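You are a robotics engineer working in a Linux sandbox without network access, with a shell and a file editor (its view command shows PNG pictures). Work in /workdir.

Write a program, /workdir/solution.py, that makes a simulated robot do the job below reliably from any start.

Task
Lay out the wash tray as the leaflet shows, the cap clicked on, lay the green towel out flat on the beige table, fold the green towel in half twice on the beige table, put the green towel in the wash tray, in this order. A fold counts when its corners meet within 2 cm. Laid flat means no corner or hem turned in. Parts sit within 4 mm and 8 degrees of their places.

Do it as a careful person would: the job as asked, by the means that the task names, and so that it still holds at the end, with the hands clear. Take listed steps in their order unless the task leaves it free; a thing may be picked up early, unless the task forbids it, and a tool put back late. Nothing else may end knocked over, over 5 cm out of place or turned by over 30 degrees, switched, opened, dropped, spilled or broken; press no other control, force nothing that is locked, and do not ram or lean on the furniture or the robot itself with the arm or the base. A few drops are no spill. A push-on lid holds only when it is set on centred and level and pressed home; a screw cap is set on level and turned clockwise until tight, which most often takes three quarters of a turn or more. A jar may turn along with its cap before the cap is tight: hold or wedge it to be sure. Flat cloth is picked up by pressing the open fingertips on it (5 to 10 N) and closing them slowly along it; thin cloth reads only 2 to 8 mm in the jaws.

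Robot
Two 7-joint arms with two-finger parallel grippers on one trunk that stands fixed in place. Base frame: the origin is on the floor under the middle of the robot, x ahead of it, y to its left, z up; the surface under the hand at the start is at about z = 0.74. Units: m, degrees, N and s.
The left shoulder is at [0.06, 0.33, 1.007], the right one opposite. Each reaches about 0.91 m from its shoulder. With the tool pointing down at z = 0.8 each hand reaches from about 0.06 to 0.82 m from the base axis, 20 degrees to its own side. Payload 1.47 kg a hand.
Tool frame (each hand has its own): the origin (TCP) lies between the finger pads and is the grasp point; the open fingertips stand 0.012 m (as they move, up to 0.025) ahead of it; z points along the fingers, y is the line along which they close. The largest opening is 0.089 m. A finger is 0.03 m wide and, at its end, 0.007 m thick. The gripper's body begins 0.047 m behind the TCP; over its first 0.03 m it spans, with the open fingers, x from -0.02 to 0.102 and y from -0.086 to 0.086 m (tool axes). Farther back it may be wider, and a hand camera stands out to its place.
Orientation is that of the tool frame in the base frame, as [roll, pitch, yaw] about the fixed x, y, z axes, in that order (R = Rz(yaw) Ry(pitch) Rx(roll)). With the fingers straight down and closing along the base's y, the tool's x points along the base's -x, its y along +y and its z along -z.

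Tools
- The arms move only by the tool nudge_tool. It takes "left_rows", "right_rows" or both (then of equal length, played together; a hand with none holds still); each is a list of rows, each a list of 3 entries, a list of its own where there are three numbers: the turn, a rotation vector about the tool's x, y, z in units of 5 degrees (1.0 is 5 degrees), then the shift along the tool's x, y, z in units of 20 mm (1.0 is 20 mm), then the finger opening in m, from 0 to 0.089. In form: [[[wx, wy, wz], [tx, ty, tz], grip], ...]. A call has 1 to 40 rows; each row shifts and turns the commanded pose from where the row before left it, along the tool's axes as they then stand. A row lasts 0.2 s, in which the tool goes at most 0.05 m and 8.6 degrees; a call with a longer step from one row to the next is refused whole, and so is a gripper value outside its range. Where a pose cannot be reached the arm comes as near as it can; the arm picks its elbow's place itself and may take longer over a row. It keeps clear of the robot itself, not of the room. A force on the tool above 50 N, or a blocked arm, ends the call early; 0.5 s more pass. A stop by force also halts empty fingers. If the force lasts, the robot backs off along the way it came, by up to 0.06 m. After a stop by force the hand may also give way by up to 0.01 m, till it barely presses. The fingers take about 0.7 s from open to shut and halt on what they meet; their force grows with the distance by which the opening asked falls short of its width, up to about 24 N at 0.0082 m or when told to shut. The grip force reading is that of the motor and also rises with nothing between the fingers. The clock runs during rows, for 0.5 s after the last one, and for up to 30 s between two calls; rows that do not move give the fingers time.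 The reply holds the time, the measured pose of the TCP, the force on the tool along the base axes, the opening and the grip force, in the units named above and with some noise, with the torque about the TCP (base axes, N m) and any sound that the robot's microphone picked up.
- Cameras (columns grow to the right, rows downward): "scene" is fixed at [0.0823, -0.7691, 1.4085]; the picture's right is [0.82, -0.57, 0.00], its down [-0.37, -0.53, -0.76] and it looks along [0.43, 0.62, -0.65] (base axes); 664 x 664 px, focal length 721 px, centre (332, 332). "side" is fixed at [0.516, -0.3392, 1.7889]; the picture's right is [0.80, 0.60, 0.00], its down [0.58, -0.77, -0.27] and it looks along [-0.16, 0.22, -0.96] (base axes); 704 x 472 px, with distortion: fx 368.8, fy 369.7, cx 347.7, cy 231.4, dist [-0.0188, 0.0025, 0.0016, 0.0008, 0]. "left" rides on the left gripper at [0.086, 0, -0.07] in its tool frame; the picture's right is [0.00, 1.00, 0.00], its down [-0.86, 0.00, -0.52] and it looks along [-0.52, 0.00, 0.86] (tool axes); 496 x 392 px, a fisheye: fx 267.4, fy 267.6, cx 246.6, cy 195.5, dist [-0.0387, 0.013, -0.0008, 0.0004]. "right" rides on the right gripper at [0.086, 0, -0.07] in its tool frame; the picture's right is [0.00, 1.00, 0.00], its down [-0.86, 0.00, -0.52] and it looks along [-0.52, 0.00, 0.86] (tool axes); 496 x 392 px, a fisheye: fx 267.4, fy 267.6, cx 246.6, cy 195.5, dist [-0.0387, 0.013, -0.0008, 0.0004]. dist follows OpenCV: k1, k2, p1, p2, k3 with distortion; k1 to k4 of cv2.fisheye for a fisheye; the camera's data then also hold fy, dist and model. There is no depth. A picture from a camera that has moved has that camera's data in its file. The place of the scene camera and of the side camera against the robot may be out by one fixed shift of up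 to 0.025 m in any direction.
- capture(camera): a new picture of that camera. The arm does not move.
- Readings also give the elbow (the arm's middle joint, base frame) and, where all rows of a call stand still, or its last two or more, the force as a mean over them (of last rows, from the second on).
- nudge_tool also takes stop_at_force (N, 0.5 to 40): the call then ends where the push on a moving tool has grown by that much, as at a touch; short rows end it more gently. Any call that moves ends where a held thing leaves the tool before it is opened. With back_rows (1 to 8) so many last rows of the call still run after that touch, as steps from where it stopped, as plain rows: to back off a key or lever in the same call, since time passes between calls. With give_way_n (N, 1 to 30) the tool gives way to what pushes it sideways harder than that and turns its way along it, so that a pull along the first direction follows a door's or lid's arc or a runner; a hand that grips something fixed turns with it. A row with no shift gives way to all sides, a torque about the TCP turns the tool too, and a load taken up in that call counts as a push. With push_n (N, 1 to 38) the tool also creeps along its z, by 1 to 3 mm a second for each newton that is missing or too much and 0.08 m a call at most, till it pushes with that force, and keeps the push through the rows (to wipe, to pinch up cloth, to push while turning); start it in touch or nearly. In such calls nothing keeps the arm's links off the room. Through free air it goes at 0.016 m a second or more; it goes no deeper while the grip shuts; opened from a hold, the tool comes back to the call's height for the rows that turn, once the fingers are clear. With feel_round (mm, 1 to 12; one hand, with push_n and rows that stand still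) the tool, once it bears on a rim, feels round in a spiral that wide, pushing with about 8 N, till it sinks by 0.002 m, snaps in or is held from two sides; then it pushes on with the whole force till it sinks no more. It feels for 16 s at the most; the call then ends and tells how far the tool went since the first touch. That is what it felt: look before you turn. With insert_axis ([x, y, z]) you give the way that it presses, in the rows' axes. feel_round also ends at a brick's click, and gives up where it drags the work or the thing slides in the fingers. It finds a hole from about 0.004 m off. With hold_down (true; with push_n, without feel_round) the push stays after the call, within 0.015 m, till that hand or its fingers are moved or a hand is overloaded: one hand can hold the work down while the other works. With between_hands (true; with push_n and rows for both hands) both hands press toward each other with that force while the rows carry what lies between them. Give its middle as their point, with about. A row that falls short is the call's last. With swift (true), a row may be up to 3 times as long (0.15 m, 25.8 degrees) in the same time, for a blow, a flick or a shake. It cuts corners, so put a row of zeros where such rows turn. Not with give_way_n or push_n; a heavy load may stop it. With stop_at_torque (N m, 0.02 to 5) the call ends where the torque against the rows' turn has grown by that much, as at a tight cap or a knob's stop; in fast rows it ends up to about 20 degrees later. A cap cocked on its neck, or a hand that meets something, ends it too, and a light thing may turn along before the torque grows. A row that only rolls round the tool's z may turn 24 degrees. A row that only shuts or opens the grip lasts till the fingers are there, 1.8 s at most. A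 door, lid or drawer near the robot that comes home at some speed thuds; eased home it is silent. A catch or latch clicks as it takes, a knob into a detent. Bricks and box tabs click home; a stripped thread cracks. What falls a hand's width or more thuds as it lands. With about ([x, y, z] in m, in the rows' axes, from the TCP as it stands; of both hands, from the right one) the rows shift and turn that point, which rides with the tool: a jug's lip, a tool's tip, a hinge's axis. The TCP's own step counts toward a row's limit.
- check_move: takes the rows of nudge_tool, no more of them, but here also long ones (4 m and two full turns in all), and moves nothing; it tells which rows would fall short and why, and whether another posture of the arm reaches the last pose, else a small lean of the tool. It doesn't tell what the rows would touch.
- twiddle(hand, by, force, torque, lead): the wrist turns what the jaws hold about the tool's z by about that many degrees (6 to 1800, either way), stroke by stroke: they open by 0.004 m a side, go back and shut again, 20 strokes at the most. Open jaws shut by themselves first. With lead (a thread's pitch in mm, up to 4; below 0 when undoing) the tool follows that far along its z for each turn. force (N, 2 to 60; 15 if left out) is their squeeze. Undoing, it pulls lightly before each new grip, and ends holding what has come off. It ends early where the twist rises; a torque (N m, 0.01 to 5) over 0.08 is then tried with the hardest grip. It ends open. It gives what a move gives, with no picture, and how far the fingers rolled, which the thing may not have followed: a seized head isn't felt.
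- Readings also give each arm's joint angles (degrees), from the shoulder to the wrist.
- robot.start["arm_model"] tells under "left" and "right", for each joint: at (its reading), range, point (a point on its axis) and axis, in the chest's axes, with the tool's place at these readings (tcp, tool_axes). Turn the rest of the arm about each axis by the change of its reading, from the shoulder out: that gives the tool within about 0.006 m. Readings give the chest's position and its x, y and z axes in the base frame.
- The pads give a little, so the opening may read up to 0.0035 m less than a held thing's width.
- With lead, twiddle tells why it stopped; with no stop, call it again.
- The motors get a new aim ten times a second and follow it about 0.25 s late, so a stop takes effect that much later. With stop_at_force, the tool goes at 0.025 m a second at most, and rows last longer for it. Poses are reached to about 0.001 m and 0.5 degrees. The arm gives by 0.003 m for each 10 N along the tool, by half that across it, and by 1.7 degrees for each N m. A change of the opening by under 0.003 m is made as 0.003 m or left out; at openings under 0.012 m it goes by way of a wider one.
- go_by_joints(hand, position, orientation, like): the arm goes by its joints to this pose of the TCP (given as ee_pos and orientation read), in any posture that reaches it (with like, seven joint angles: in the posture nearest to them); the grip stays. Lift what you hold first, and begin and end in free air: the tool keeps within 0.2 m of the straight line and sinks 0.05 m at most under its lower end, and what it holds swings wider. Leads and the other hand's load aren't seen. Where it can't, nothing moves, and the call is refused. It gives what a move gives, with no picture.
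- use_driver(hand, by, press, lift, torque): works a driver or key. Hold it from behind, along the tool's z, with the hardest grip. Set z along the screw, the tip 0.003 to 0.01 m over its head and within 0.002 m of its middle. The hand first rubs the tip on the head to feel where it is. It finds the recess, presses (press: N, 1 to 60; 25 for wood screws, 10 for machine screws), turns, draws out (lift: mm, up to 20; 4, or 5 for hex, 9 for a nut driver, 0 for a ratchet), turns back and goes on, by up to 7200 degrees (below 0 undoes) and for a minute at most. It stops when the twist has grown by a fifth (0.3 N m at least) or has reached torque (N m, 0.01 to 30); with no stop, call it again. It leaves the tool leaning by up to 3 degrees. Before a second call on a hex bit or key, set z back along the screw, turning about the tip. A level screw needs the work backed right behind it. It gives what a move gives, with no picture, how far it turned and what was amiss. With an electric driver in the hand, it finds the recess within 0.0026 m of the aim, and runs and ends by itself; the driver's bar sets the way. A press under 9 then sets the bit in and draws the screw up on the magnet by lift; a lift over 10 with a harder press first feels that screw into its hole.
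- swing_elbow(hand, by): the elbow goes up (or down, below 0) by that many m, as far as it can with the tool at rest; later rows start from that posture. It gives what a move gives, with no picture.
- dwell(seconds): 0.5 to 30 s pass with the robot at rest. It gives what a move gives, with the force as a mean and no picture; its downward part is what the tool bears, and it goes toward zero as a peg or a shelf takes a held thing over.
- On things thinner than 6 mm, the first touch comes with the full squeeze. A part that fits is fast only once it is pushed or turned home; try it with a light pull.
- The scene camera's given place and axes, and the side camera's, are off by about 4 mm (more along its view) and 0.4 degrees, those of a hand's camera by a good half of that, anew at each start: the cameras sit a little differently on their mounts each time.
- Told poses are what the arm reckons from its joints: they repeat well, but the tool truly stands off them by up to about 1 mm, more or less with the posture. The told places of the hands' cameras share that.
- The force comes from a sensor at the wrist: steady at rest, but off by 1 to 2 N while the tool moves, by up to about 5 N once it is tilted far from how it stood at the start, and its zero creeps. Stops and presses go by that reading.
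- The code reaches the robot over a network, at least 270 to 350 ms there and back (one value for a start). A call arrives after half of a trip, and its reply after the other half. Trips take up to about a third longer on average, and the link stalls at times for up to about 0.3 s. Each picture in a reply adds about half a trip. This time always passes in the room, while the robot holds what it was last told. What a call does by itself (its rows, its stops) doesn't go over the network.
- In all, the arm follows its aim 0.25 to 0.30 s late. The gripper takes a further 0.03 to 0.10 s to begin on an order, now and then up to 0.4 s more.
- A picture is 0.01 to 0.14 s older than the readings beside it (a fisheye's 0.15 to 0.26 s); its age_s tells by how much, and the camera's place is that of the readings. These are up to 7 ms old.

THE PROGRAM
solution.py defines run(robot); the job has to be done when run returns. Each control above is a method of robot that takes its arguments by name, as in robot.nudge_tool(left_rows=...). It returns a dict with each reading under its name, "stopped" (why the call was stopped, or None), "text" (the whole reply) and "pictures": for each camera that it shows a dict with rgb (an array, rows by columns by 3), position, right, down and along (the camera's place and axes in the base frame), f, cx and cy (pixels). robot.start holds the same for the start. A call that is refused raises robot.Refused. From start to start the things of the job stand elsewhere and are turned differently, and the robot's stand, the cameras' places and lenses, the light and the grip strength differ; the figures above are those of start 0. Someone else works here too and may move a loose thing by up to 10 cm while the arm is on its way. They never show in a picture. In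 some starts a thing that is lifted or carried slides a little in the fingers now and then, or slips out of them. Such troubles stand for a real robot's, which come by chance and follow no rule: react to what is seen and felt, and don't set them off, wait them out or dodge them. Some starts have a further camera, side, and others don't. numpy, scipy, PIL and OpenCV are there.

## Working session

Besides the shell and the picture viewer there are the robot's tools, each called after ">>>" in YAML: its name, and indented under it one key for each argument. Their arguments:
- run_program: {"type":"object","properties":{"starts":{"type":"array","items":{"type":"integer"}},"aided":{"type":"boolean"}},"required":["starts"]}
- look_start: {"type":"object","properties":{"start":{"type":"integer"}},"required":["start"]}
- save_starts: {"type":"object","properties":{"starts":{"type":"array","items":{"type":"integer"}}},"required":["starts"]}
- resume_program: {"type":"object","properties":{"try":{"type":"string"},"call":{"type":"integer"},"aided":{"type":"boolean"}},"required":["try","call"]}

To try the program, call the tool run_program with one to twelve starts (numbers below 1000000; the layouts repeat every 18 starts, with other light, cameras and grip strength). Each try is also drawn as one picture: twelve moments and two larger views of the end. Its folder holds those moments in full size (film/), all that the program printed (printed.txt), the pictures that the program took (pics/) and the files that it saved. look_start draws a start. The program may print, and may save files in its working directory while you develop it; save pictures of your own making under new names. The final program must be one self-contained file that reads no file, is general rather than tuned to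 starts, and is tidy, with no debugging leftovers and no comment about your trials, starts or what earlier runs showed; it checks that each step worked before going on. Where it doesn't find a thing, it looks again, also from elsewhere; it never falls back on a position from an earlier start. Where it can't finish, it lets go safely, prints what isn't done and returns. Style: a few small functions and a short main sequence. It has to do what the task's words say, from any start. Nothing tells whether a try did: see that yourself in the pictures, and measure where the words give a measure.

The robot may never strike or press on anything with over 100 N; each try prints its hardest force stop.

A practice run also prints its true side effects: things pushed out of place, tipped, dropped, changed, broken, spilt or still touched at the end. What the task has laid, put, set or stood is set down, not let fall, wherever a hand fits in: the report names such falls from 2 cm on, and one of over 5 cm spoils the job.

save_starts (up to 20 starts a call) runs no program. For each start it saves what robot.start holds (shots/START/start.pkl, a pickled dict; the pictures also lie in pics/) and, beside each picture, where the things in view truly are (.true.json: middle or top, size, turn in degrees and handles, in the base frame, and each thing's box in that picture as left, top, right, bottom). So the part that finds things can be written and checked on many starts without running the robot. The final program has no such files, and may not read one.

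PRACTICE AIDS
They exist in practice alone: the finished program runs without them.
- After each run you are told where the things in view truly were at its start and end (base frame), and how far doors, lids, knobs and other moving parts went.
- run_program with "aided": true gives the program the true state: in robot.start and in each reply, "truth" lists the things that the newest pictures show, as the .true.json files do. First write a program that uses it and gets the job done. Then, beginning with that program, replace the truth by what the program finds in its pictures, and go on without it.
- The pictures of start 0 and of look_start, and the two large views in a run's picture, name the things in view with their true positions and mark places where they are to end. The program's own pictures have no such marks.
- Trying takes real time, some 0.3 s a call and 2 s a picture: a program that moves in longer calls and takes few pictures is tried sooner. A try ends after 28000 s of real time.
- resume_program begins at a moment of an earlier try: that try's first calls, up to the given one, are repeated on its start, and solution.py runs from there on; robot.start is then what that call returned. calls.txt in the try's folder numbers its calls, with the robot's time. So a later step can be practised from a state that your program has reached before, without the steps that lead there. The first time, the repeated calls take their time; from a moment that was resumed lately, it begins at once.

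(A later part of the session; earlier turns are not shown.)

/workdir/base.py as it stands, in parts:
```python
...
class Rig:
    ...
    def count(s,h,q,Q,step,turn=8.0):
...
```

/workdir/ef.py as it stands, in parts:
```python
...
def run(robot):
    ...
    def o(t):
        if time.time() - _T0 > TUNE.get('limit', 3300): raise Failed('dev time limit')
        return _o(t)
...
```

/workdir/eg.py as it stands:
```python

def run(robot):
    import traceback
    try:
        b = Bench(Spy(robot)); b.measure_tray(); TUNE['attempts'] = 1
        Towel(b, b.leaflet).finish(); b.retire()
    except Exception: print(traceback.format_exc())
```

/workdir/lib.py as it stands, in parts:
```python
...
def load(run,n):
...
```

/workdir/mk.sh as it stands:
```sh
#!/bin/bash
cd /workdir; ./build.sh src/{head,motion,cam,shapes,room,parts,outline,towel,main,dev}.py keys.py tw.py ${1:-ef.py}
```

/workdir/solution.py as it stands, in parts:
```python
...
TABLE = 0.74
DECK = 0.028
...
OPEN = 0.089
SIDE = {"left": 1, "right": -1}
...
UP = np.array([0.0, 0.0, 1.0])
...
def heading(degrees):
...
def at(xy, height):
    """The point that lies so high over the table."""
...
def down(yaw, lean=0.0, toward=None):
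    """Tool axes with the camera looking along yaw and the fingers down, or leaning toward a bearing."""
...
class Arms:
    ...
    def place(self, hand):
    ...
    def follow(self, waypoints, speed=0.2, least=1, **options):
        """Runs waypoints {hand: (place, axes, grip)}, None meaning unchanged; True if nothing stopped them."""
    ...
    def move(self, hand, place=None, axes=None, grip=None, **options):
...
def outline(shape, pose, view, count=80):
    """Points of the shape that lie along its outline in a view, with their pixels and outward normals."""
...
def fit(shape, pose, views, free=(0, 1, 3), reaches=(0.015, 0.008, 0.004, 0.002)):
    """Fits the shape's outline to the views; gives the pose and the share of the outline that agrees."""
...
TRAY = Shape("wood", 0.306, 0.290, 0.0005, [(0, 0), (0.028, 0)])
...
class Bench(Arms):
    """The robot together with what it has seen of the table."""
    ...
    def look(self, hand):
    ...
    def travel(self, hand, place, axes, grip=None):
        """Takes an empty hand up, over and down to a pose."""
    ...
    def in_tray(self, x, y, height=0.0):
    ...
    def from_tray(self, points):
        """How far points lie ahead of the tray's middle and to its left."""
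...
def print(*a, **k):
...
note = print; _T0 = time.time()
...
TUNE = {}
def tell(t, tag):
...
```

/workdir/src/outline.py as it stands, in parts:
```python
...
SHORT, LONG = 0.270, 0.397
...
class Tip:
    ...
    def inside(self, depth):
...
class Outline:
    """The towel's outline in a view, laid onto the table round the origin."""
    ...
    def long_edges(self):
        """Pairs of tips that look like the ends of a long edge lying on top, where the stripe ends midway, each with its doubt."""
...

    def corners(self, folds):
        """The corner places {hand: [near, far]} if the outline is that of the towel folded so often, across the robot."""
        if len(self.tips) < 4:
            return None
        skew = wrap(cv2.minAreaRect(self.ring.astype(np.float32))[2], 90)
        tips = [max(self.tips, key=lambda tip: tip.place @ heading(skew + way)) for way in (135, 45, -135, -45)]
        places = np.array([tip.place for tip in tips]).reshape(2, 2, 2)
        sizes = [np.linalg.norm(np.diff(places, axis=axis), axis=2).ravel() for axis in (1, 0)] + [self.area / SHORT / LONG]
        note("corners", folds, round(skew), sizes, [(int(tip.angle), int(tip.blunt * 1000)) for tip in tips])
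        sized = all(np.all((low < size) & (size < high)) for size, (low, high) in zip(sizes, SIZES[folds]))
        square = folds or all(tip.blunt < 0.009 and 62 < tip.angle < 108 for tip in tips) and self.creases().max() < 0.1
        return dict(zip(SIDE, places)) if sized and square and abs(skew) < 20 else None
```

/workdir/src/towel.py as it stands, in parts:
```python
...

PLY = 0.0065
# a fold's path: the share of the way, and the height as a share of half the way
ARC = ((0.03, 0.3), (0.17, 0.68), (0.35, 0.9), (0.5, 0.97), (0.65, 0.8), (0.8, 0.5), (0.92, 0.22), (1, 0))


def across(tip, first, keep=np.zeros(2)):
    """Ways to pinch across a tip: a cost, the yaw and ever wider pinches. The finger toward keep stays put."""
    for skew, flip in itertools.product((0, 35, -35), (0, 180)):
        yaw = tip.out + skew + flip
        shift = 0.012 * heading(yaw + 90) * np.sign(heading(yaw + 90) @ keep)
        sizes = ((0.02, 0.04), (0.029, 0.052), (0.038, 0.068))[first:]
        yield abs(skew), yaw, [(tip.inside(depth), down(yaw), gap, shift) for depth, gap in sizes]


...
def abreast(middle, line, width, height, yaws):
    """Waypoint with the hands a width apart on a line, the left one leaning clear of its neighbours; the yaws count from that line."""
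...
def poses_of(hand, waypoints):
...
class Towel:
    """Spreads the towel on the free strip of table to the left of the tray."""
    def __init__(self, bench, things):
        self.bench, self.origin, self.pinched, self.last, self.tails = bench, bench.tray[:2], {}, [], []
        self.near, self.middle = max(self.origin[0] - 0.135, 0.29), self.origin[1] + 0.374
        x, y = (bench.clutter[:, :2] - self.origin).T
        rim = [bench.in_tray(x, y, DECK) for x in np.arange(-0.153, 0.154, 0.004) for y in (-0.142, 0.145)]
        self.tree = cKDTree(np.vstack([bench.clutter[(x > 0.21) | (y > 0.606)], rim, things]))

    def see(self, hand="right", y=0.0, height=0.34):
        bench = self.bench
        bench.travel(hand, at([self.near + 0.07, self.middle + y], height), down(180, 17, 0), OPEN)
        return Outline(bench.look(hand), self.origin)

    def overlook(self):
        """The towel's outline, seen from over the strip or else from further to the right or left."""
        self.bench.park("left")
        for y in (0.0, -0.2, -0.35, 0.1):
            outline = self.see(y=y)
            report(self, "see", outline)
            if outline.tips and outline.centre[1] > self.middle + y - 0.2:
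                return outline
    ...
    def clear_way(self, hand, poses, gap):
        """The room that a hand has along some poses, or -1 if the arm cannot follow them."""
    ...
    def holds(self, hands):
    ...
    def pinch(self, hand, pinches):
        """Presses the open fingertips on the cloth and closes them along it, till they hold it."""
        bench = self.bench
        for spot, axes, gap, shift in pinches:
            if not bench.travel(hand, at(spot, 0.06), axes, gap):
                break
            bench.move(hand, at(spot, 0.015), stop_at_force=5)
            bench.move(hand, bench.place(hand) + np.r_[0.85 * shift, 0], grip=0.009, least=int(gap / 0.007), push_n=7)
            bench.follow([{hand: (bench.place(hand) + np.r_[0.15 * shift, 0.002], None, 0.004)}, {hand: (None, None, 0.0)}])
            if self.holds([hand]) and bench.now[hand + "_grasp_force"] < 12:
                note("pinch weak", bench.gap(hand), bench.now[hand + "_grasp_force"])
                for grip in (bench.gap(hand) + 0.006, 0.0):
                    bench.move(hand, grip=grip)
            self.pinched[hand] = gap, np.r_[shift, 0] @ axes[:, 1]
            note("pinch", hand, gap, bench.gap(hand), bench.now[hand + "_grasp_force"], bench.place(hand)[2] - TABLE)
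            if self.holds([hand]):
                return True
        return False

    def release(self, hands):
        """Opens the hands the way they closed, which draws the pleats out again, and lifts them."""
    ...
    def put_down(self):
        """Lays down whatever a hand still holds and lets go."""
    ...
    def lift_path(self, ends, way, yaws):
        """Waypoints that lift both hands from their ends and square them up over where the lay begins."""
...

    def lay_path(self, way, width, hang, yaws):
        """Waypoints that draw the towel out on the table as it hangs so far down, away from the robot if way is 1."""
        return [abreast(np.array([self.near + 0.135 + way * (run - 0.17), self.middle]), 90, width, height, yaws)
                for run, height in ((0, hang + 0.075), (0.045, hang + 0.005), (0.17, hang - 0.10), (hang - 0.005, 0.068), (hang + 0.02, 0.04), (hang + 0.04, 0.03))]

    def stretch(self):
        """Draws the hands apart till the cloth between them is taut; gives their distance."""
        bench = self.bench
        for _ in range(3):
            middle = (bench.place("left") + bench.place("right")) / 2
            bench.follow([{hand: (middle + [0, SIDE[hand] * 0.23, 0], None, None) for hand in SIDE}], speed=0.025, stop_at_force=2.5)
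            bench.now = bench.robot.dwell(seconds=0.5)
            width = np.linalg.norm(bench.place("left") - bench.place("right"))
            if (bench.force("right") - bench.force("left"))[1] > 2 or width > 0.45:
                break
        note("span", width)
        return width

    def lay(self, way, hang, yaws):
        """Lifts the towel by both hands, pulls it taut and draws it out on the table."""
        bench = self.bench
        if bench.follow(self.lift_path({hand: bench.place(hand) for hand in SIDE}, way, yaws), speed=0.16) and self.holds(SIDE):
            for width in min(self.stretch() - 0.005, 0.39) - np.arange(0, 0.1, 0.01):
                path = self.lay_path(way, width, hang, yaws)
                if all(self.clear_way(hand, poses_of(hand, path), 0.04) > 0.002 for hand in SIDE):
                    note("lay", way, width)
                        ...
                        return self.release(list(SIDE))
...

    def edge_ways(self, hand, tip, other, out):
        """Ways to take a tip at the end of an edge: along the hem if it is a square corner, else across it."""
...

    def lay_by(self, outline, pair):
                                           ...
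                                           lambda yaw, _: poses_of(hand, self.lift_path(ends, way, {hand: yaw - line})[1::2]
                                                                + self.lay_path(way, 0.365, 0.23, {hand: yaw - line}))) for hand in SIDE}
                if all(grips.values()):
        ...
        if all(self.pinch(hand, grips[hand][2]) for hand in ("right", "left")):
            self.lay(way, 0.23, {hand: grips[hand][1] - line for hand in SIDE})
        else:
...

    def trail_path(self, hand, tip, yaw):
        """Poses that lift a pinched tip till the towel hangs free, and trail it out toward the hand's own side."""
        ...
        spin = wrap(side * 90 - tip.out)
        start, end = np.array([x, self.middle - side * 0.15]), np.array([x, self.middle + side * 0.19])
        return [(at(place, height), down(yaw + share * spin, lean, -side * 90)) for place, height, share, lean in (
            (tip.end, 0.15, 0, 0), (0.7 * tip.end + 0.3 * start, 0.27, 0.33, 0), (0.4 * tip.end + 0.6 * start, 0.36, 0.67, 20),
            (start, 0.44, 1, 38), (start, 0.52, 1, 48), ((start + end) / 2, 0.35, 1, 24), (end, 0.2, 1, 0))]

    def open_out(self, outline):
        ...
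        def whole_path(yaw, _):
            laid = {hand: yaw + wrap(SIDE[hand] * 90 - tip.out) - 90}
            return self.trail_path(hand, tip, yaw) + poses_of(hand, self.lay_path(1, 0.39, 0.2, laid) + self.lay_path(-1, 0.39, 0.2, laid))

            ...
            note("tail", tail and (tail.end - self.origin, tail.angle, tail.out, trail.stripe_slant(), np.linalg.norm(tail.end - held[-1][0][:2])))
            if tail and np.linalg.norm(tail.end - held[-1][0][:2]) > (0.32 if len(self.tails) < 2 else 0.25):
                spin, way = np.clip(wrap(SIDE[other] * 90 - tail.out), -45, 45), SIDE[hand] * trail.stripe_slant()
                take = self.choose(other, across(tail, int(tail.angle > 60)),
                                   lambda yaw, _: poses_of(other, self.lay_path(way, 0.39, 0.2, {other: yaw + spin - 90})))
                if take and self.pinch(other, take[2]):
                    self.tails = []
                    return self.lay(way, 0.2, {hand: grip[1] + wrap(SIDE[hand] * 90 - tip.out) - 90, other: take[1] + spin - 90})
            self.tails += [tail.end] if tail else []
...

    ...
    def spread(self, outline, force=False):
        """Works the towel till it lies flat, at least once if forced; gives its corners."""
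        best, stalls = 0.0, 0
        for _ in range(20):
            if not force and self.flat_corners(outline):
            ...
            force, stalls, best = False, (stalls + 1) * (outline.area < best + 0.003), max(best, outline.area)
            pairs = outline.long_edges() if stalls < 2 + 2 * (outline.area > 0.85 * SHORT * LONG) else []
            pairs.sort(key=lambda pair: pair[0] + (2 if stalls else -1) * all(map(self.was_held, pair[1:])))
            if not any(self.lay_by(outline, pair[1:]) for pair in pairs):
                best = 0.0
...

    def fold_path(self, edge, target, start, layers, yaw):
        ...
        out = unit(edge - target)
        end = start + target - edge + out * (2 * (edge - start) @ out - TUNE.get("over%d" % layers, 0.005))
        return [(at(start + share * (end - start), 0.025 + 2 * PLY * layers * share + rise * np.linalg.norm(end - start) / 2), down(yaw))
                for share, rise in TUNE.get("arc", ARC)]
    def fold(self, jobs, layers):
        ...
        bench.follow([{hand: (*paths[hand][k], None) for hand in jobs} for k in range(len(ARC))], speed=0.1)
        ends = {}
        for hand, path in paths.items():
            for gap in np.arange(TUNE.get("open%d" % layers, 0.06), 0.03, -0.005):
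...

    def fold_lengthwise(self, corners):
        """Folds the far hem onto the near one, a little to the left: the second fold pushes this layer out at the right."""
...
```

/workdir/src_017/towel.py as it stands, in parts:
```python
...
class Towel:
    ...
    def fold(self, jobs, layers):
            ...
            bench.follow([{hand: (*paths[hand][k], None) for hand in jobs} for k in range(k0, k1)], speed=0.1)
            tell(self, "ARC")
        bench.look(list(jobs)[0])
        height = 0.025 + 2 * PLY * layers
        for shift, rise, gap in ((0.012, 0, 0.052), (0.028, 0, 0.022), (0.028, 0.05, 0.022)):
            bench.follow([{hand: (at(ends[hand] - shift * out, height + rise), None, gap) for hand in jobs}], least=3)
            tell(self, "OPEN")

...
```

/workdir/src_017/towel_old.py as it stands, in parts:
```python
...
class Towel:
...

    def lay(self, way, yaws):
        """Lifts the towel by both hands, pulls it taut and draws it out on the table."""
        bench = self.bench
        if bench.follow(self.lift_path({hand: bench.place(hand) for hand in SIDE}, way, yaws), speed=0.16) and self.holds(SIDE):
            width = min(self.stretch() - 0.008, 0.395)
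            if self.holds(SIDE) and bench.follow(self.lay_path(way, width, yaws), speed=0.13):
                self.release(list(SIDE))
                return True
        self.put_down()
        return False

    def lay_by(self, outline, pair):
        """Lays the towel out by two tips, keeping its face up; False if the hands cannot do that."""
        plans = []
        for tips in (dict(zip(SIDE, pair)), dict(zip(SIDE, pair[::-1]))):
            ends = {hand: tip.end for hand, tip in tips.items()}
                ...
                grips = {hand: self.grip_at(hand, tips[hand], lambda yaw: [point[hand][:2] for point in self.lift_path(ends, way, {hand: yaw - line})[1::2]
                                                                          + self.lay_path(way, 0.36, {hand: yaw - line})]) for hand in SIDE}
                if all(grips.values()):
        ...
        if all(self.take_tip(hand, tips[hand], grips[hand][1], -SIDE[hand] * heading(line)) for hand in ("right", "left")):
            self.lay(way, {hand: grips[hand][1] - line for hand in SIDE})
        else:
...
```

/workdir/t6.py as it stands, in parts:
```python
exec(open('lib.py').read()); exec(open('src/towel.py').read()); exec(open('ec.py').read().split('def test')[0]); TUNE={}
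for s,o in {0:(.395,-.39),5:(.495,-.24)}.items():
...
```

View /workdir/v/b.png

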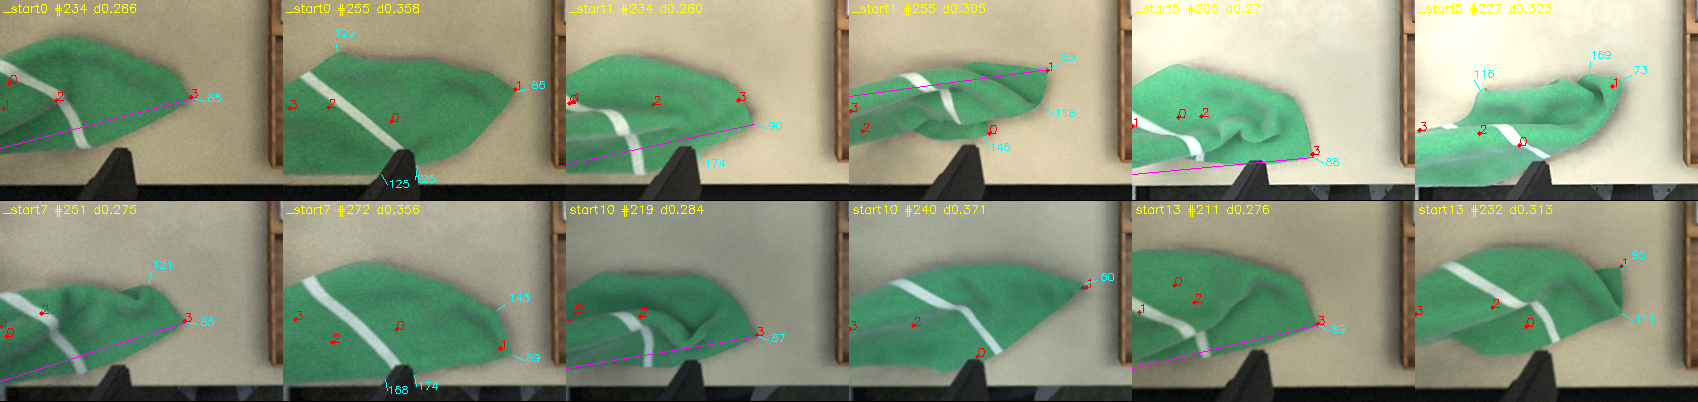

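```bash
cd /workdir; python3 - <<'E'
def sub(f, a, b):
    s=open(f).read(); assert s.count(a)==1, (f, a, s.count(a)); open(f,'w').write(s.replace(a,b))
T='src/towel.py'; O='src/outline.py'
sub(T,'''    for skew, flip in itertools.product((0, 35, -35), (0, 180)):
        yaw = tip.out + skew + flip
        shift = 0.012 * heading(yaw + 90) * np.sign(heading(yaw + 90) @ keep)
        sizes = ((0.02, 0.04), (0.029, 0.052), (0.038, 0.068))[first:]
        yield abs(skew), yaw, [(tip.inside(depth), down(yaw), gap, shift) for depth, gap in sizes]
''','''    sizes = ((0.02, 0.04), (0.029, 0.052), (0.038, 0.068), (0.052, 0.068), (0.065, 0.068))[first:]
    for deeper, skew, flip in itertools.product(range(4), (0, 35, -35), (0, 180)):
        yaw = tip.out + skew + flip
        shift = 0.012 * heading(yaw + 90) * np.sign(heading(yaw + 90) @ keep)
        yield 36 * deeper + abs(skew), yaw, [(tip.inside(depth), down(yaw), gap, shift) for depth, gap in sizes[deeper:deeper + 3]]
''')
sub(T,'''        self.bench, self.origin, self.pinched, self.last, self.tails = bench, bench.tray[:2], {}, [], []
''','''        self.bench, self.origin, self.pinched, self.last, self.tails, self.tree = bench, bench.tray[:2], {}, [], [], None
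''')
sub(T,'''        rim = [bench.in_tray(x, y, DECK) for x in np.arange(-0.153, 0.154, 0.004) for y in (-0.142, 0.145)]
        self.tree = cKDTree(np.vstack([bench.clutter[(x > 0.21) | (y > 0.606)], rim, things]))
''','''        self.things = np.vstack([bench.clutter[(x > 0.21) | (y > 0.606)], things])
''')
sub(T,'''        bench.travel(hand, at([self.near + 0.07, self.middle + y], height), down(180, 17, 0), OPEN)
        return Outline(bench.look(hand), self.origin)
''','''        bench.travel(hand, at([self.near + 0.07, self.middle + y], height), down(180, 17, 0), OPEN)
        view = bench.look(hand)
        tray, agreement = fit(TRAY, bench.tray, [view])
        if hand == "right" and agreement > 0.4 and np.linalg.norm(tray[:2] - bench.tray[:2]) > 0.005:
            note("tray moved", tray - bench.tray, agreement)
            bench.tray = tray
        rim = [bench.in_tray(x, y, DECK) for x in np.arange(-0.153, 0.154, 0.004) for y in (-0.142, 0.147)]
        self.tree = cKDTree(np.vstack([self.things, rim]))
        return Outline(view, self.origin)
''')
sub(T,'''            bench.move(hand, at(spot, 0.015), stop_at_force=5)
''','''            bench.move(hand, at(spot, 0.015), stop_at_force=5)
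            if bench.place(hand)[2] > TABLE + 0.043 and 0.1 < bench.from_tray(spot)[1] < 0.19:
                note("pinch on the rim")
                continue
''')
s=open(T).read(); i=s.index('    def lay_path('); j=s.index('    def stretch(')
s=s[:i]+'''    def lay_path(self, way, width, yaws, swing=0.0):
        """Waypoints that brush the hanging towel onto the table and draw it out, away from the robot if way is 1."""
        y = self.middle + np.clip(0.5 * (width - 0.35), 0, 0.01)
        return [abreast(np.array([self.near + 0.135 + way * (0.095 - left), y]), 90, width, height, yaws) for left, height in (
            (0.26 + swing, 0.305), (0.22 + 0.8 * swing, 0.275), (0.14 + 0.35 * swing, 0.21), (0.08, 0.125), (0.025, 0.055), (0, 0.032))]

'''+s[j:]
i=s.index('    def lay(self'); j=s.index('    def edge_ways(')
s=s[:i]+'''    def lay(self, way, yaws):
        """Lifts the towel by both hands, pulls it taut and draws it out on the table."""
        bench = self.bench
        if bench.follow(self.lift_path({hand: bench.place(hand) for hand in SIDE}, way, yaws), speed=0.16) and self.holds(SIDE):
            width = min(self.stretch() - 0.005, WIDEST)
            for slack, swing in itertools.product(np.arange(0, 0.1, 0.01), (0.06, 0.04, 0.02, 0)):
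                path = self.lay_path(way, width - slack, yaws, swing)
                if all(self.clear_way(hand, poses_of(hand, path), 0.04) > 0.002 for hand in SIDE):
                    note("lay", way, width - slack, swing)
                    if self.holds(SIDE) and bench.follow(path[:1], speed=0.1) and bench.follow(path[1:], speed=TUNE.get("lay", 0.18)):
                        return self.release(list(SIDE))
                    break
        self.put_down()

'''+s[j:]
s=s.replace('self.lay_path(way, 0.365, 0.23, {','self.lay_path(way, 0.36, {').replace('self.lay(way, 0.23, {','self.lay(way, {').replace('self.lay(way, 0.2, {','self.lay(way, {')
s=s.replace('self.lay_path(1, 0.39, 0.2, laid) + self.lay_path(-1, 0.39, 0.2, laid)','self.lay_path(1, WIDEST, laid) + self.lay_path(-1, WIDEST, laid)').replace('self.lay_path(way, 0.39, 0.2, {','self.lay_path(way, WIDEST, {')
s=s.replace('PLY = 0.0065\n','PLY = 0.0065\nWIDEST = 0.372\n')
open(T,'w').write(s)
sub(T,'''        start, end = np.array([x, self.middle - side * 0.15]), np.array([x, self.middle + side * 0.19])
''','''        start, ahead = np.array([x, self.middle - side * 0.16]), np.array([0, side])
''')
sub(T,'''            (start, 0.44, 1, 38), (start, 0.52, 1, 48), ((start + end) / 2, 0.35, 1, 24), (end, 0.2, 1, 0))]
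''','''            (start, 0.44, 1, 38), (start, 0.52, 1, 48), (start + 0.16 * ahead, 0.44, 1, 38), (start + 0.28 * ahead, 0.36, 1, 22),
            (start + 0.355 * ahead, 0.25, 1, 0))]
''')
sub(T,'(0.32 if len(self.tails) < 2 else 0.25)','TUNE.get("tail", (0.265, 0.235, 0.2))[min(len(self.tails), 2)]')
sub(T,'''            pairs = outline.long_edges() if stalls < 2 + 2 * (outline.area > 0.85 * SHORT * LONG) else []
            pairs.sort(key=lambda pair: pair[0] + (2 if stalls else -1) * all(map(self.was_held, pair[1:])))
''','''            pairs = sorted(outline.long_edges(), key=lambda pair: pair[0] + (2 if stalls else -1) * all(map(self.was_held, pair[1:])))
            pairs = pairs + outline.diagonals() if stalls < 2 + 2 * (outline.area > 0.85 * SHORT * LONG) else []
''')
sub(T,'''        best, stalls = 0.0, 0
        for _ in range(20):''','''        best, stalls = (0.6 * SHORT * LONG, 1) if force else (0.0, 0)
        for _ in range(24):''')
sub(O,'''    def corners(self, folds):''','''    def diagonals(self):
        """Pairs of tips that lie as far apart as only opposite corners do."""
        return [(0.0, a, b) for a, b in itertools.combinations(self.tips, 2)
                if np.linalg.norm(a.end - b.end) > 0.39 and self.area < 0.72 * SHORT * LONG and max(a.angle, b.angle) < 100]

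    def corners(self, folds):''')
sub(T,'''        end = start + target - edge + out * (2 * (edge - start) @ out - TUNE.get("over%d" % layers, 0.005))
        return [(at(start + share * (end - start), 0.025 + 2 * PLY * layers * share + rise''','''        end = start + target - edge + out * (2 * (edge - start) @ out - TUNE.get("over%d" % layers, {1: 0.003, 2: -0.003}[layers]))
        return [(at(start + share * (end - start), 0.025 + PLY * (2 * layers + 1) * share + rise''')
s=open(T).read(); i=s.index('        ends = {}\n'); j=s.index('    def fold_lengthwise')
s=s[:i]+'''        tell(self, "ARC")
        bench.follow([{hand: (path[-1][0] + np.r_[-shift * out, rise], None, gap) for hand, path in paths.items()}
                      for shift, rise, gap in TUNE.get("wipe", WIPE)], speed=0.06, least=2)
        bench.follow([{hand: (bench.place(hand) + 0.16 * UP, None, None) for hand in jobs}])

'''+s[j:]
s=s.replace('''ARC = ((0.03''','''ARC = ((0.03''').replace('''(0.92, 0.22), (1, 0))
''','''(0.92, 0.22), (1, 0))
# letting a fold go, so that the rear finger wipes the pleat out forward: the shift, the rise and the opening
WIPE = ((0.012, 0, 0.028), (0.042, 0, 0.024), (0.044, 0.04, 0.024))
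''')
open(T,'w').write(s)
sub('ef.py',"TUNE.get('limit', 3300)","TUNE.get('limit', 2800)")
E
./mk.sh eg.py; N=60 ./smoke.sh 017_start2 35 46 84 105 129 147 160; cat > t13.py <<'E'
import io, contextlib
src=open('solution.py').read(); g={}
import os; os.chdir('/tmp/fk'); exec(compile(src,'solution.py','exec'),g); globals().update(g)
import builtins
for n,tray in ((0,(.395,-.39)),(17,(.395,-.29)),(10,(.445,-.44)),(4,(.495,-.44)),(5,(.495,-.24)),(12,(.445,-.29))):
    class R: start=pickle.load(open(f'/workdir/shots/{n}/start.pkl','rb'))
    b=Bench(R); b.tray=np.r_[tray,0,0]; b.clutter=np.array([[2,2,2.]]); t=Towel(b,np.array([[2,2,2.]])); t.tree=cKDTree(t.things)
    out=[]
    for way in (1,-1):
        for yaws in ({'left':0,'right':-180},{'left':90,'right':-270}):
            out.append([max([s for s in (0,.02,.04,.06) if t.clear_way(h,poses_of(h,t.lay_path(way,.36,yaws,s)),.04)>0],default=-1) for h in SIDE])
    tr=[]
    for h in SIDE:
        for out_ in (-120,120):
            class tip: end=np.array([t.near+.05,t.middle]); out=out_
            tr.append([t.clear_way(h,t.trail_path(h,tip,out_+f),.04)>0 for f in (0,180)])
    builtins.print(n,out,np.array(tr).astype(int).tolist())
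E
python3 t13.py
```

```text
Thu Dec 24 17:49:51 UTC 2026
leaflet [0.37 0.06 0. 0. ] 69.784
corners 0 24 [([0.217, 0.172]), ([0.171, 0.107]), (0.257)] [(119, 4), (108, 4), (70, 1), (86, 4)]
open_out left [-0.038 0.318] 70.877 (0, (-93.909))
tail (([-0.059, 0.276]), (90.626), (-97.880), 1, (0.292))
span 0.46
lay 1 0.372 0.06
corners 0 3 [([0.276, 0.243]), ([0.396, 0.405]), (0.981)] [(93, 4), (86, 5), (89, 3), (92, 5)]
lay_by [([0.161, 0.206]), ([0.171, 0.603])] [((55.677), (1.0), (88.572))]
span 0.46
lay 1.0 0.372 0.06
corners 0 0 [([0.273, 0.279 ]), ([0.397, 0.400]), (1.053)] [(87, 8), (90, 4), (88, 4), (92, 2)]
corners 0 0 [([0.273, 0.279 ]), ([0.397, 0.400]), (1.053)] [(87, 8), (90, 4), (88, 4), (92, 2)]
fold {'right': (0, (-90.322)), 'left': ((26.207), (89.677))}
 PINCHED [[-101, 573, 3], [171, 580, 3], [173, 182, 3], [-103, 181, 3]] top 9 {'l': [133, 553, 29], 'r': [134, 203, 29]}
corners 1 0 [([0.139, 0.138]), ([0.402 , 0.401]), (0.537)] [(86, 4), (83, 7), (87, 6), (85, 7)]
corners 1 0 [([0.139, 0.138]), ([0.402 , 0.401]), (0.537)] [(86, 4), (83, 7), (87, 6), (85, 7)]
fold {'left': ((74.175), (-180.167))}
 PINCHED [[-101, 572, 3], [-101, 565, 18], [-101, 180, 10], [-107, 181, 3]] top 19 {'l': [-45, 217, 29]}
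corners 2 0 [([0.145, 0.143]), ([0.215, 0.201]), (0.294)] [(92, 6), (94, 6), (88, 6), (98, 3)]
corners 2 0 [([0.145, 0.143]), ([0.215, 0.201]), (0.294)] [(92, 6), (94, 6), (88, 6), (98, 3)]
stow (0, (-181.390))
 PINCHED [[-101, 587, 3], [-103, 581, 9], [-98, 596, 18], [-102, 582, 24]] top 42 {'r': [-39, 453, 29]}
corners 2 0 [([0.127, 0.141 ]), ([0.201, 0.187]), (0.267)] [(113, 2), (95, 3), (75, 9), (93, 1)]
in bay -0.126 0.020 -0.065 0.138
0 [[0.06, 0.06], [0.06, 0.06], [0.06, 0.06], [0.06, 0.06]] [[1, 0], [1, 0], [1, 1], [1, 0]]
17 [[0.06, 0.06], [0.06, 0.06], [0.06, 0.06], [0.06, 0.06]] [[1, 0], [1, 1], [1, 0], [1, 0]]
10 [[0.06, 0.06], [0.06, 0.06], [0.04, 0.06], [0.04, 0.06]] [[1, 0], [1, 0], [1, 1], [1, 0]]
4 [[0.06, 0.06], [0.06, 0.06], [0, 0.04], [0, 0.04]] [[1, 0], [1, 1], [1, 1], [1, 0]]
5 [[0.06, 0.06], [0.06, 0.06], [0.04, -1], [0.04, -1]] [[1, 0], [1, 1], [1, 0], [1, 0]]
12 [[0.06, 0.06], [0.06, 0.06], [0.06, 0.06], [0.06, 0.06]] [[1, 0], [1, 1], [1, 0], [1, 0]]
```

```bash
cd /workdir && ls && cat mk.sh && wc -l src/*.py && cat src/head.py src/motion.py
```

```text
__pycache__
base.py
bases.py
build.sh
e1.py
e2.py
e3.py
ea.py
eb.py
ec.py
ef.py
eg.py
fake.py
hang.py
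keys.py
lg.sh
lib.py
m.py
mk.sh
mkbases.py
mont.py
mv.py
o1.py
o2.py
o3.py
pics
reach.py
runs
shots
sl.sh
smoke.sh
solution.py
src
src_017
start0
summ.py
summ2.py
t1.py
t10.py
t11.py
t12.py
t13.py
t2.py
t3.py
t4.py
t5.py
t6.py
t7.py
t8.py
tails.py
tails2.py
tl.py
tl.sh
tw.py
v
#!/bin/bash
cd /workdir; ./build.sh src/{head,motion,cam,shapes,room,parts,outline,towel,main,dev}.py keys.py tw.py ${1:-ef.py}
  191 src/cam.py
   38 src/dev.py
   22 src/head.py
   11 src/main.py
  160 src/motion.py
  106 src/outline.py
  284 src/parts.py
  160 src/room.py
    8 src/shapes.py
  375 src/towel.py
  200 src/towel_old.py
 1555 total
"""Lays out the wash tray, then spreads the towel, folds it twice and puts it in the tray."""
import itertools

import cv2
import numpy as np
from scipy import ndimage, optimize
from scipy.spatial import cKDTree
from scipy.spatial.transform import Rotation

TABLE = 0.74
DECK = 0.028
BAY = 0.006
OPEN = 0.089
SIDE = {"left": 1, "right": -1}
OTHER = {"left": "right", "right": "left"}
UP = np.array([0.0, 0.0, 1.0])


class Failed(Exception):
    """A step could not be done."""


# ---------------------------------------------------------------- geometry

def turn(axis, degrees):
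    return Rotation.from_rotvec(np.radians(degrees) * np.asarray(axis, float)).as_matrix()


def heading(degrees):
    return np.array([np.cos(np.radians(degrees)), np.sin(np.radians(degrees))])


def bearing(vector):
    return np.degrees(np.arctan2(vector[1], vector[0]))


def wrap(degrees, period=360.0):
    return (degrees + period / 2) % period - period / 2


def unit(vector):
    return vector / max(np.linalg.norm(vector), 1e-9)


def at(xy, height):
    """The point that lies so high over the table."""
    return np.array([xy[0], xy[1], TABLE + height])


def down(yaw, lean=0.0, toward=None):
    """Tool axes with the camera looking along yaw and the fingers down, or leaning toward a bearing."""
    way = heading(yaw if toward is None else toward)
    return turn([way[1], -way[0], 0], lean) @ turn(UP, yaw) @ np.diag([-1.0, 1.0, -1.0])


def fingertip(gap):
    """How far the fingertips stand ahead of the TCP at this opening."""
    return np.sqrt(0.055 ** 2 - (0.0355 - (OPEN - gap) / 2) ** 2) - 0.030


# ---------------------------------------------------------------- arms

class Kinematics:
    """One arm's geometry, for choosing poses and postures that it can take."""

    def __init__(self, start, hand):
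        model, chest = start["arm_model"][hand], np.array(start["chest position"])
        self.side, self.zero, self.limits = SIDE[hand], np.array(model["at"]), np.array(model["range"])
        self.points, self.axes = np.array(model["point"]) + chest, np.array(model["axis"])
        self.tcp, self.tool = np.array(model["tcp"]) + chest, np.array(model["tool_axes"]).T
        self.shoulder = self.points[0]

    def forward(self, joints):
        turns = Rotation.from_rotvec(self.axes * np.radians(joints - self.zero)[:, None]).as_matrix()
        rot, shift, points, axes = np.eye(3), np.zeros(3), [], []
        for point, axis, step in zip(self.points, self.axes, turns):
            points.append(rot @ point + shift)
            axes.append(rot @ axis)
            rot, shift = rot @ step, shift + rot @ (point - step @ point)
        return rot @ self.tcp + shift, rot @ self.tool, np.array(points), np.array(axes)

    def solve(self, place, axes, margin=10.0):
        """Joint angles with the elbow straight up, or None where a joint would come near its end."""
        swing = -self.side * bearing(place - 0.25 * axes[:, 2] - self.shoulder)
        roll = wrap(swing - 180 + self.side * bearing([axes[1, 1], -axes[0, 1]]))
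        joints, free = np.array([swing, 15, 0, 95, 0, 70, roll]), [0, 1, 3, 4, 5, 6]
        for _ in range(30):
            tcp, tool, points, hinges = self.forward(joints)
            error = np.r_[place - tcp, 0.2 * Rotation.from_matrix(axes @ tool.T).as_rotvec()]
            if np.linalg.norm(error) < 5e-4:
                joints[6] = wrap(joints[6])
                fits = np.all(np.abs(joints - self.limits.mean(1)) < np.ptp(self.limits, axis=1) / 2 - margin)
                return joints if fits and joints[3] > 30 else None
            jacobian = np.c_[np.cross(hinges, tcp - points), 0.2 * hinges][free].T
            step = np.linalg.solve(jacobian.T @ jacobian + 1e-4 * np.eye(6), jacobian.T @ error)
            joints[free] += np.degrees(step) / max(1.0, np.abs(step).max() / 0.5)
        return None


class Arms:
    """Moves the hands through waypoints in the base frame and keeps the newest readings."""

    def __init__(self, robot):
        self.robot, self.now = robot, robot.start
        self.model = {hand: Kinematics(robot.start, hand) for hand in SIDE}
        self.grip, self.snapped = {hand: OPEN for hand in SIDE}, False

    def place(self, hand):
        return np.array(self.now[hand + "_ee_pos"])

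    def axes(self, hand):
        return Rotation.from_euler("xyz", self.now[hand + "_orientation"], degrees=True).as_matrix()

    def joints(self, hand):
        return np.array(self.now[hand + "_joint angles"])

    def gap(self, hand):
        return self.now[hand + "_finger_gap"]

    def force(self, hand):
        return np.array(self.now.get(hand + "_mean force", self.now[hand + "_force"]))

    def follow(self, waypoints, speed=0.2, least=1, **options):
        """Runs waypoints {hand: (place, axes, grip)}, None meaning unchanged; True if nothing stopped them."""
        state = {hand: (self.place(hand), self.axes(hand), self.grip[hand]) for point in waypoints for hand in point}
        rows = {hand: [] for hand in state}
        for point in waypoints:
            goal = {hand: tuple(old if new is None else new for old, new in zip(was, point.get(hand, was)))
                    for hand, was in state.items()}
            spin = {hand: Rotation.from_matrix(state[hand][1].T @ goal[hand][1]).as_rotvec(degrees=True) for hand in state}
            count = int(np.ceil(max(max(np.linalg.norm(goal[hand][0] - state[hand][0]) / (0.2 * speed),
                                        np.linalg.norm(spin[hand]) / 8.4, least) for hand in state)))
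            for hand, (place, axes, grip) in state.items():
                for k in range(count):
                    along = axes @ Rotation.from_rotvec(spin[hand] * k / count, degrees=True).as_matrix()
                    shift = along.T @ (goal[hand][0] - place) / count
                    opening = np.clip(grip + (goal[hand][2] - grip) * (k + 1) / count, 0, OPEN)
                    rows[hand].append([(spin[hand] / count / 5).tolist(), (shift / 0.02).tolist(), float(opening)])
            state = goal
        for first in range(0, max(map(len, rows.values())), 40):
            chunk = {hand: rows[hand][first:first + 40] for hand in rows}
            self.now = self.robot.nudge_tool(**{hand + "_rows": chunk[hand] for hand in chunk}, **options)
            self.grip.update({hand: chunk[hand][-1][2] for hand in chunk})
            self.snapped |= "snap" in self.now["text"]
            if self.now["stopped"] or "out of reach" in self.now["text"]:
                return False
        return True

    def move(self, hand, place=None, axes=None, grip=None, **options):
        return self.follow([{hand: (place, axes, grip)}], **options)

    def reaches(self, hand, poses):
        return all(self.model[hand].solve(*pose) is not None for pose in poses)

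    def route(self, hand, start, places, axes):
        """Poses through the places while the tool turns from start to axes the way its wrist allows."""
        model = self.model[hand]
        first, last = model.solve(*start, margin=0.0), model.solve(places[-1], axes, margin=0.0)
        corners = np.array([start[0], *places])
        run = np.r_[0, np.cumsum(np.linalg.norm(np.diff(corners, axis=0), axis=1) + 1e-6)]
        whole = Rotation.from_matrix(axes @ start[1].T).as_rotvec(degrees=True)
        if first is not None and last is not None:
            roll = SIDE[hand] * (last[6] - last[0] - first[6] + first[0])
            if abs(roll - whole[2]) > 180:
                whole *= 1 - 360 / np.linalg.norm(whole)
        shares = np.unique(np.r_[np.linspace(0, 1, 13), run / run[-1]].round(3))[1:]
        return [(np.array([np.interp(share * run[-1], run, c) for c in corners.T]),
                 Rotation.from_rotvec(whole * share, degrees=True).as_matrix() @ start[1]) for share in shares]

    def swing(self, hand, place, axes):
        """Goes to a pose in free air by the joints, ending with the elbow up."""
        joints = self.model[hand].solve(place, axes, margin=3.0)
        if joints is None:
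            return False
        try:
            self.now = self.robot.go_by_joints(hand=hand, position=place.tolist(), like=joints.tolist(),
                                               orientation=Rotation.from_matrix(axes).as_euler("xyz", degrees=True).tolist())
        except self.robot.Refused:
            return False
        return not self.now["stopped"]
```

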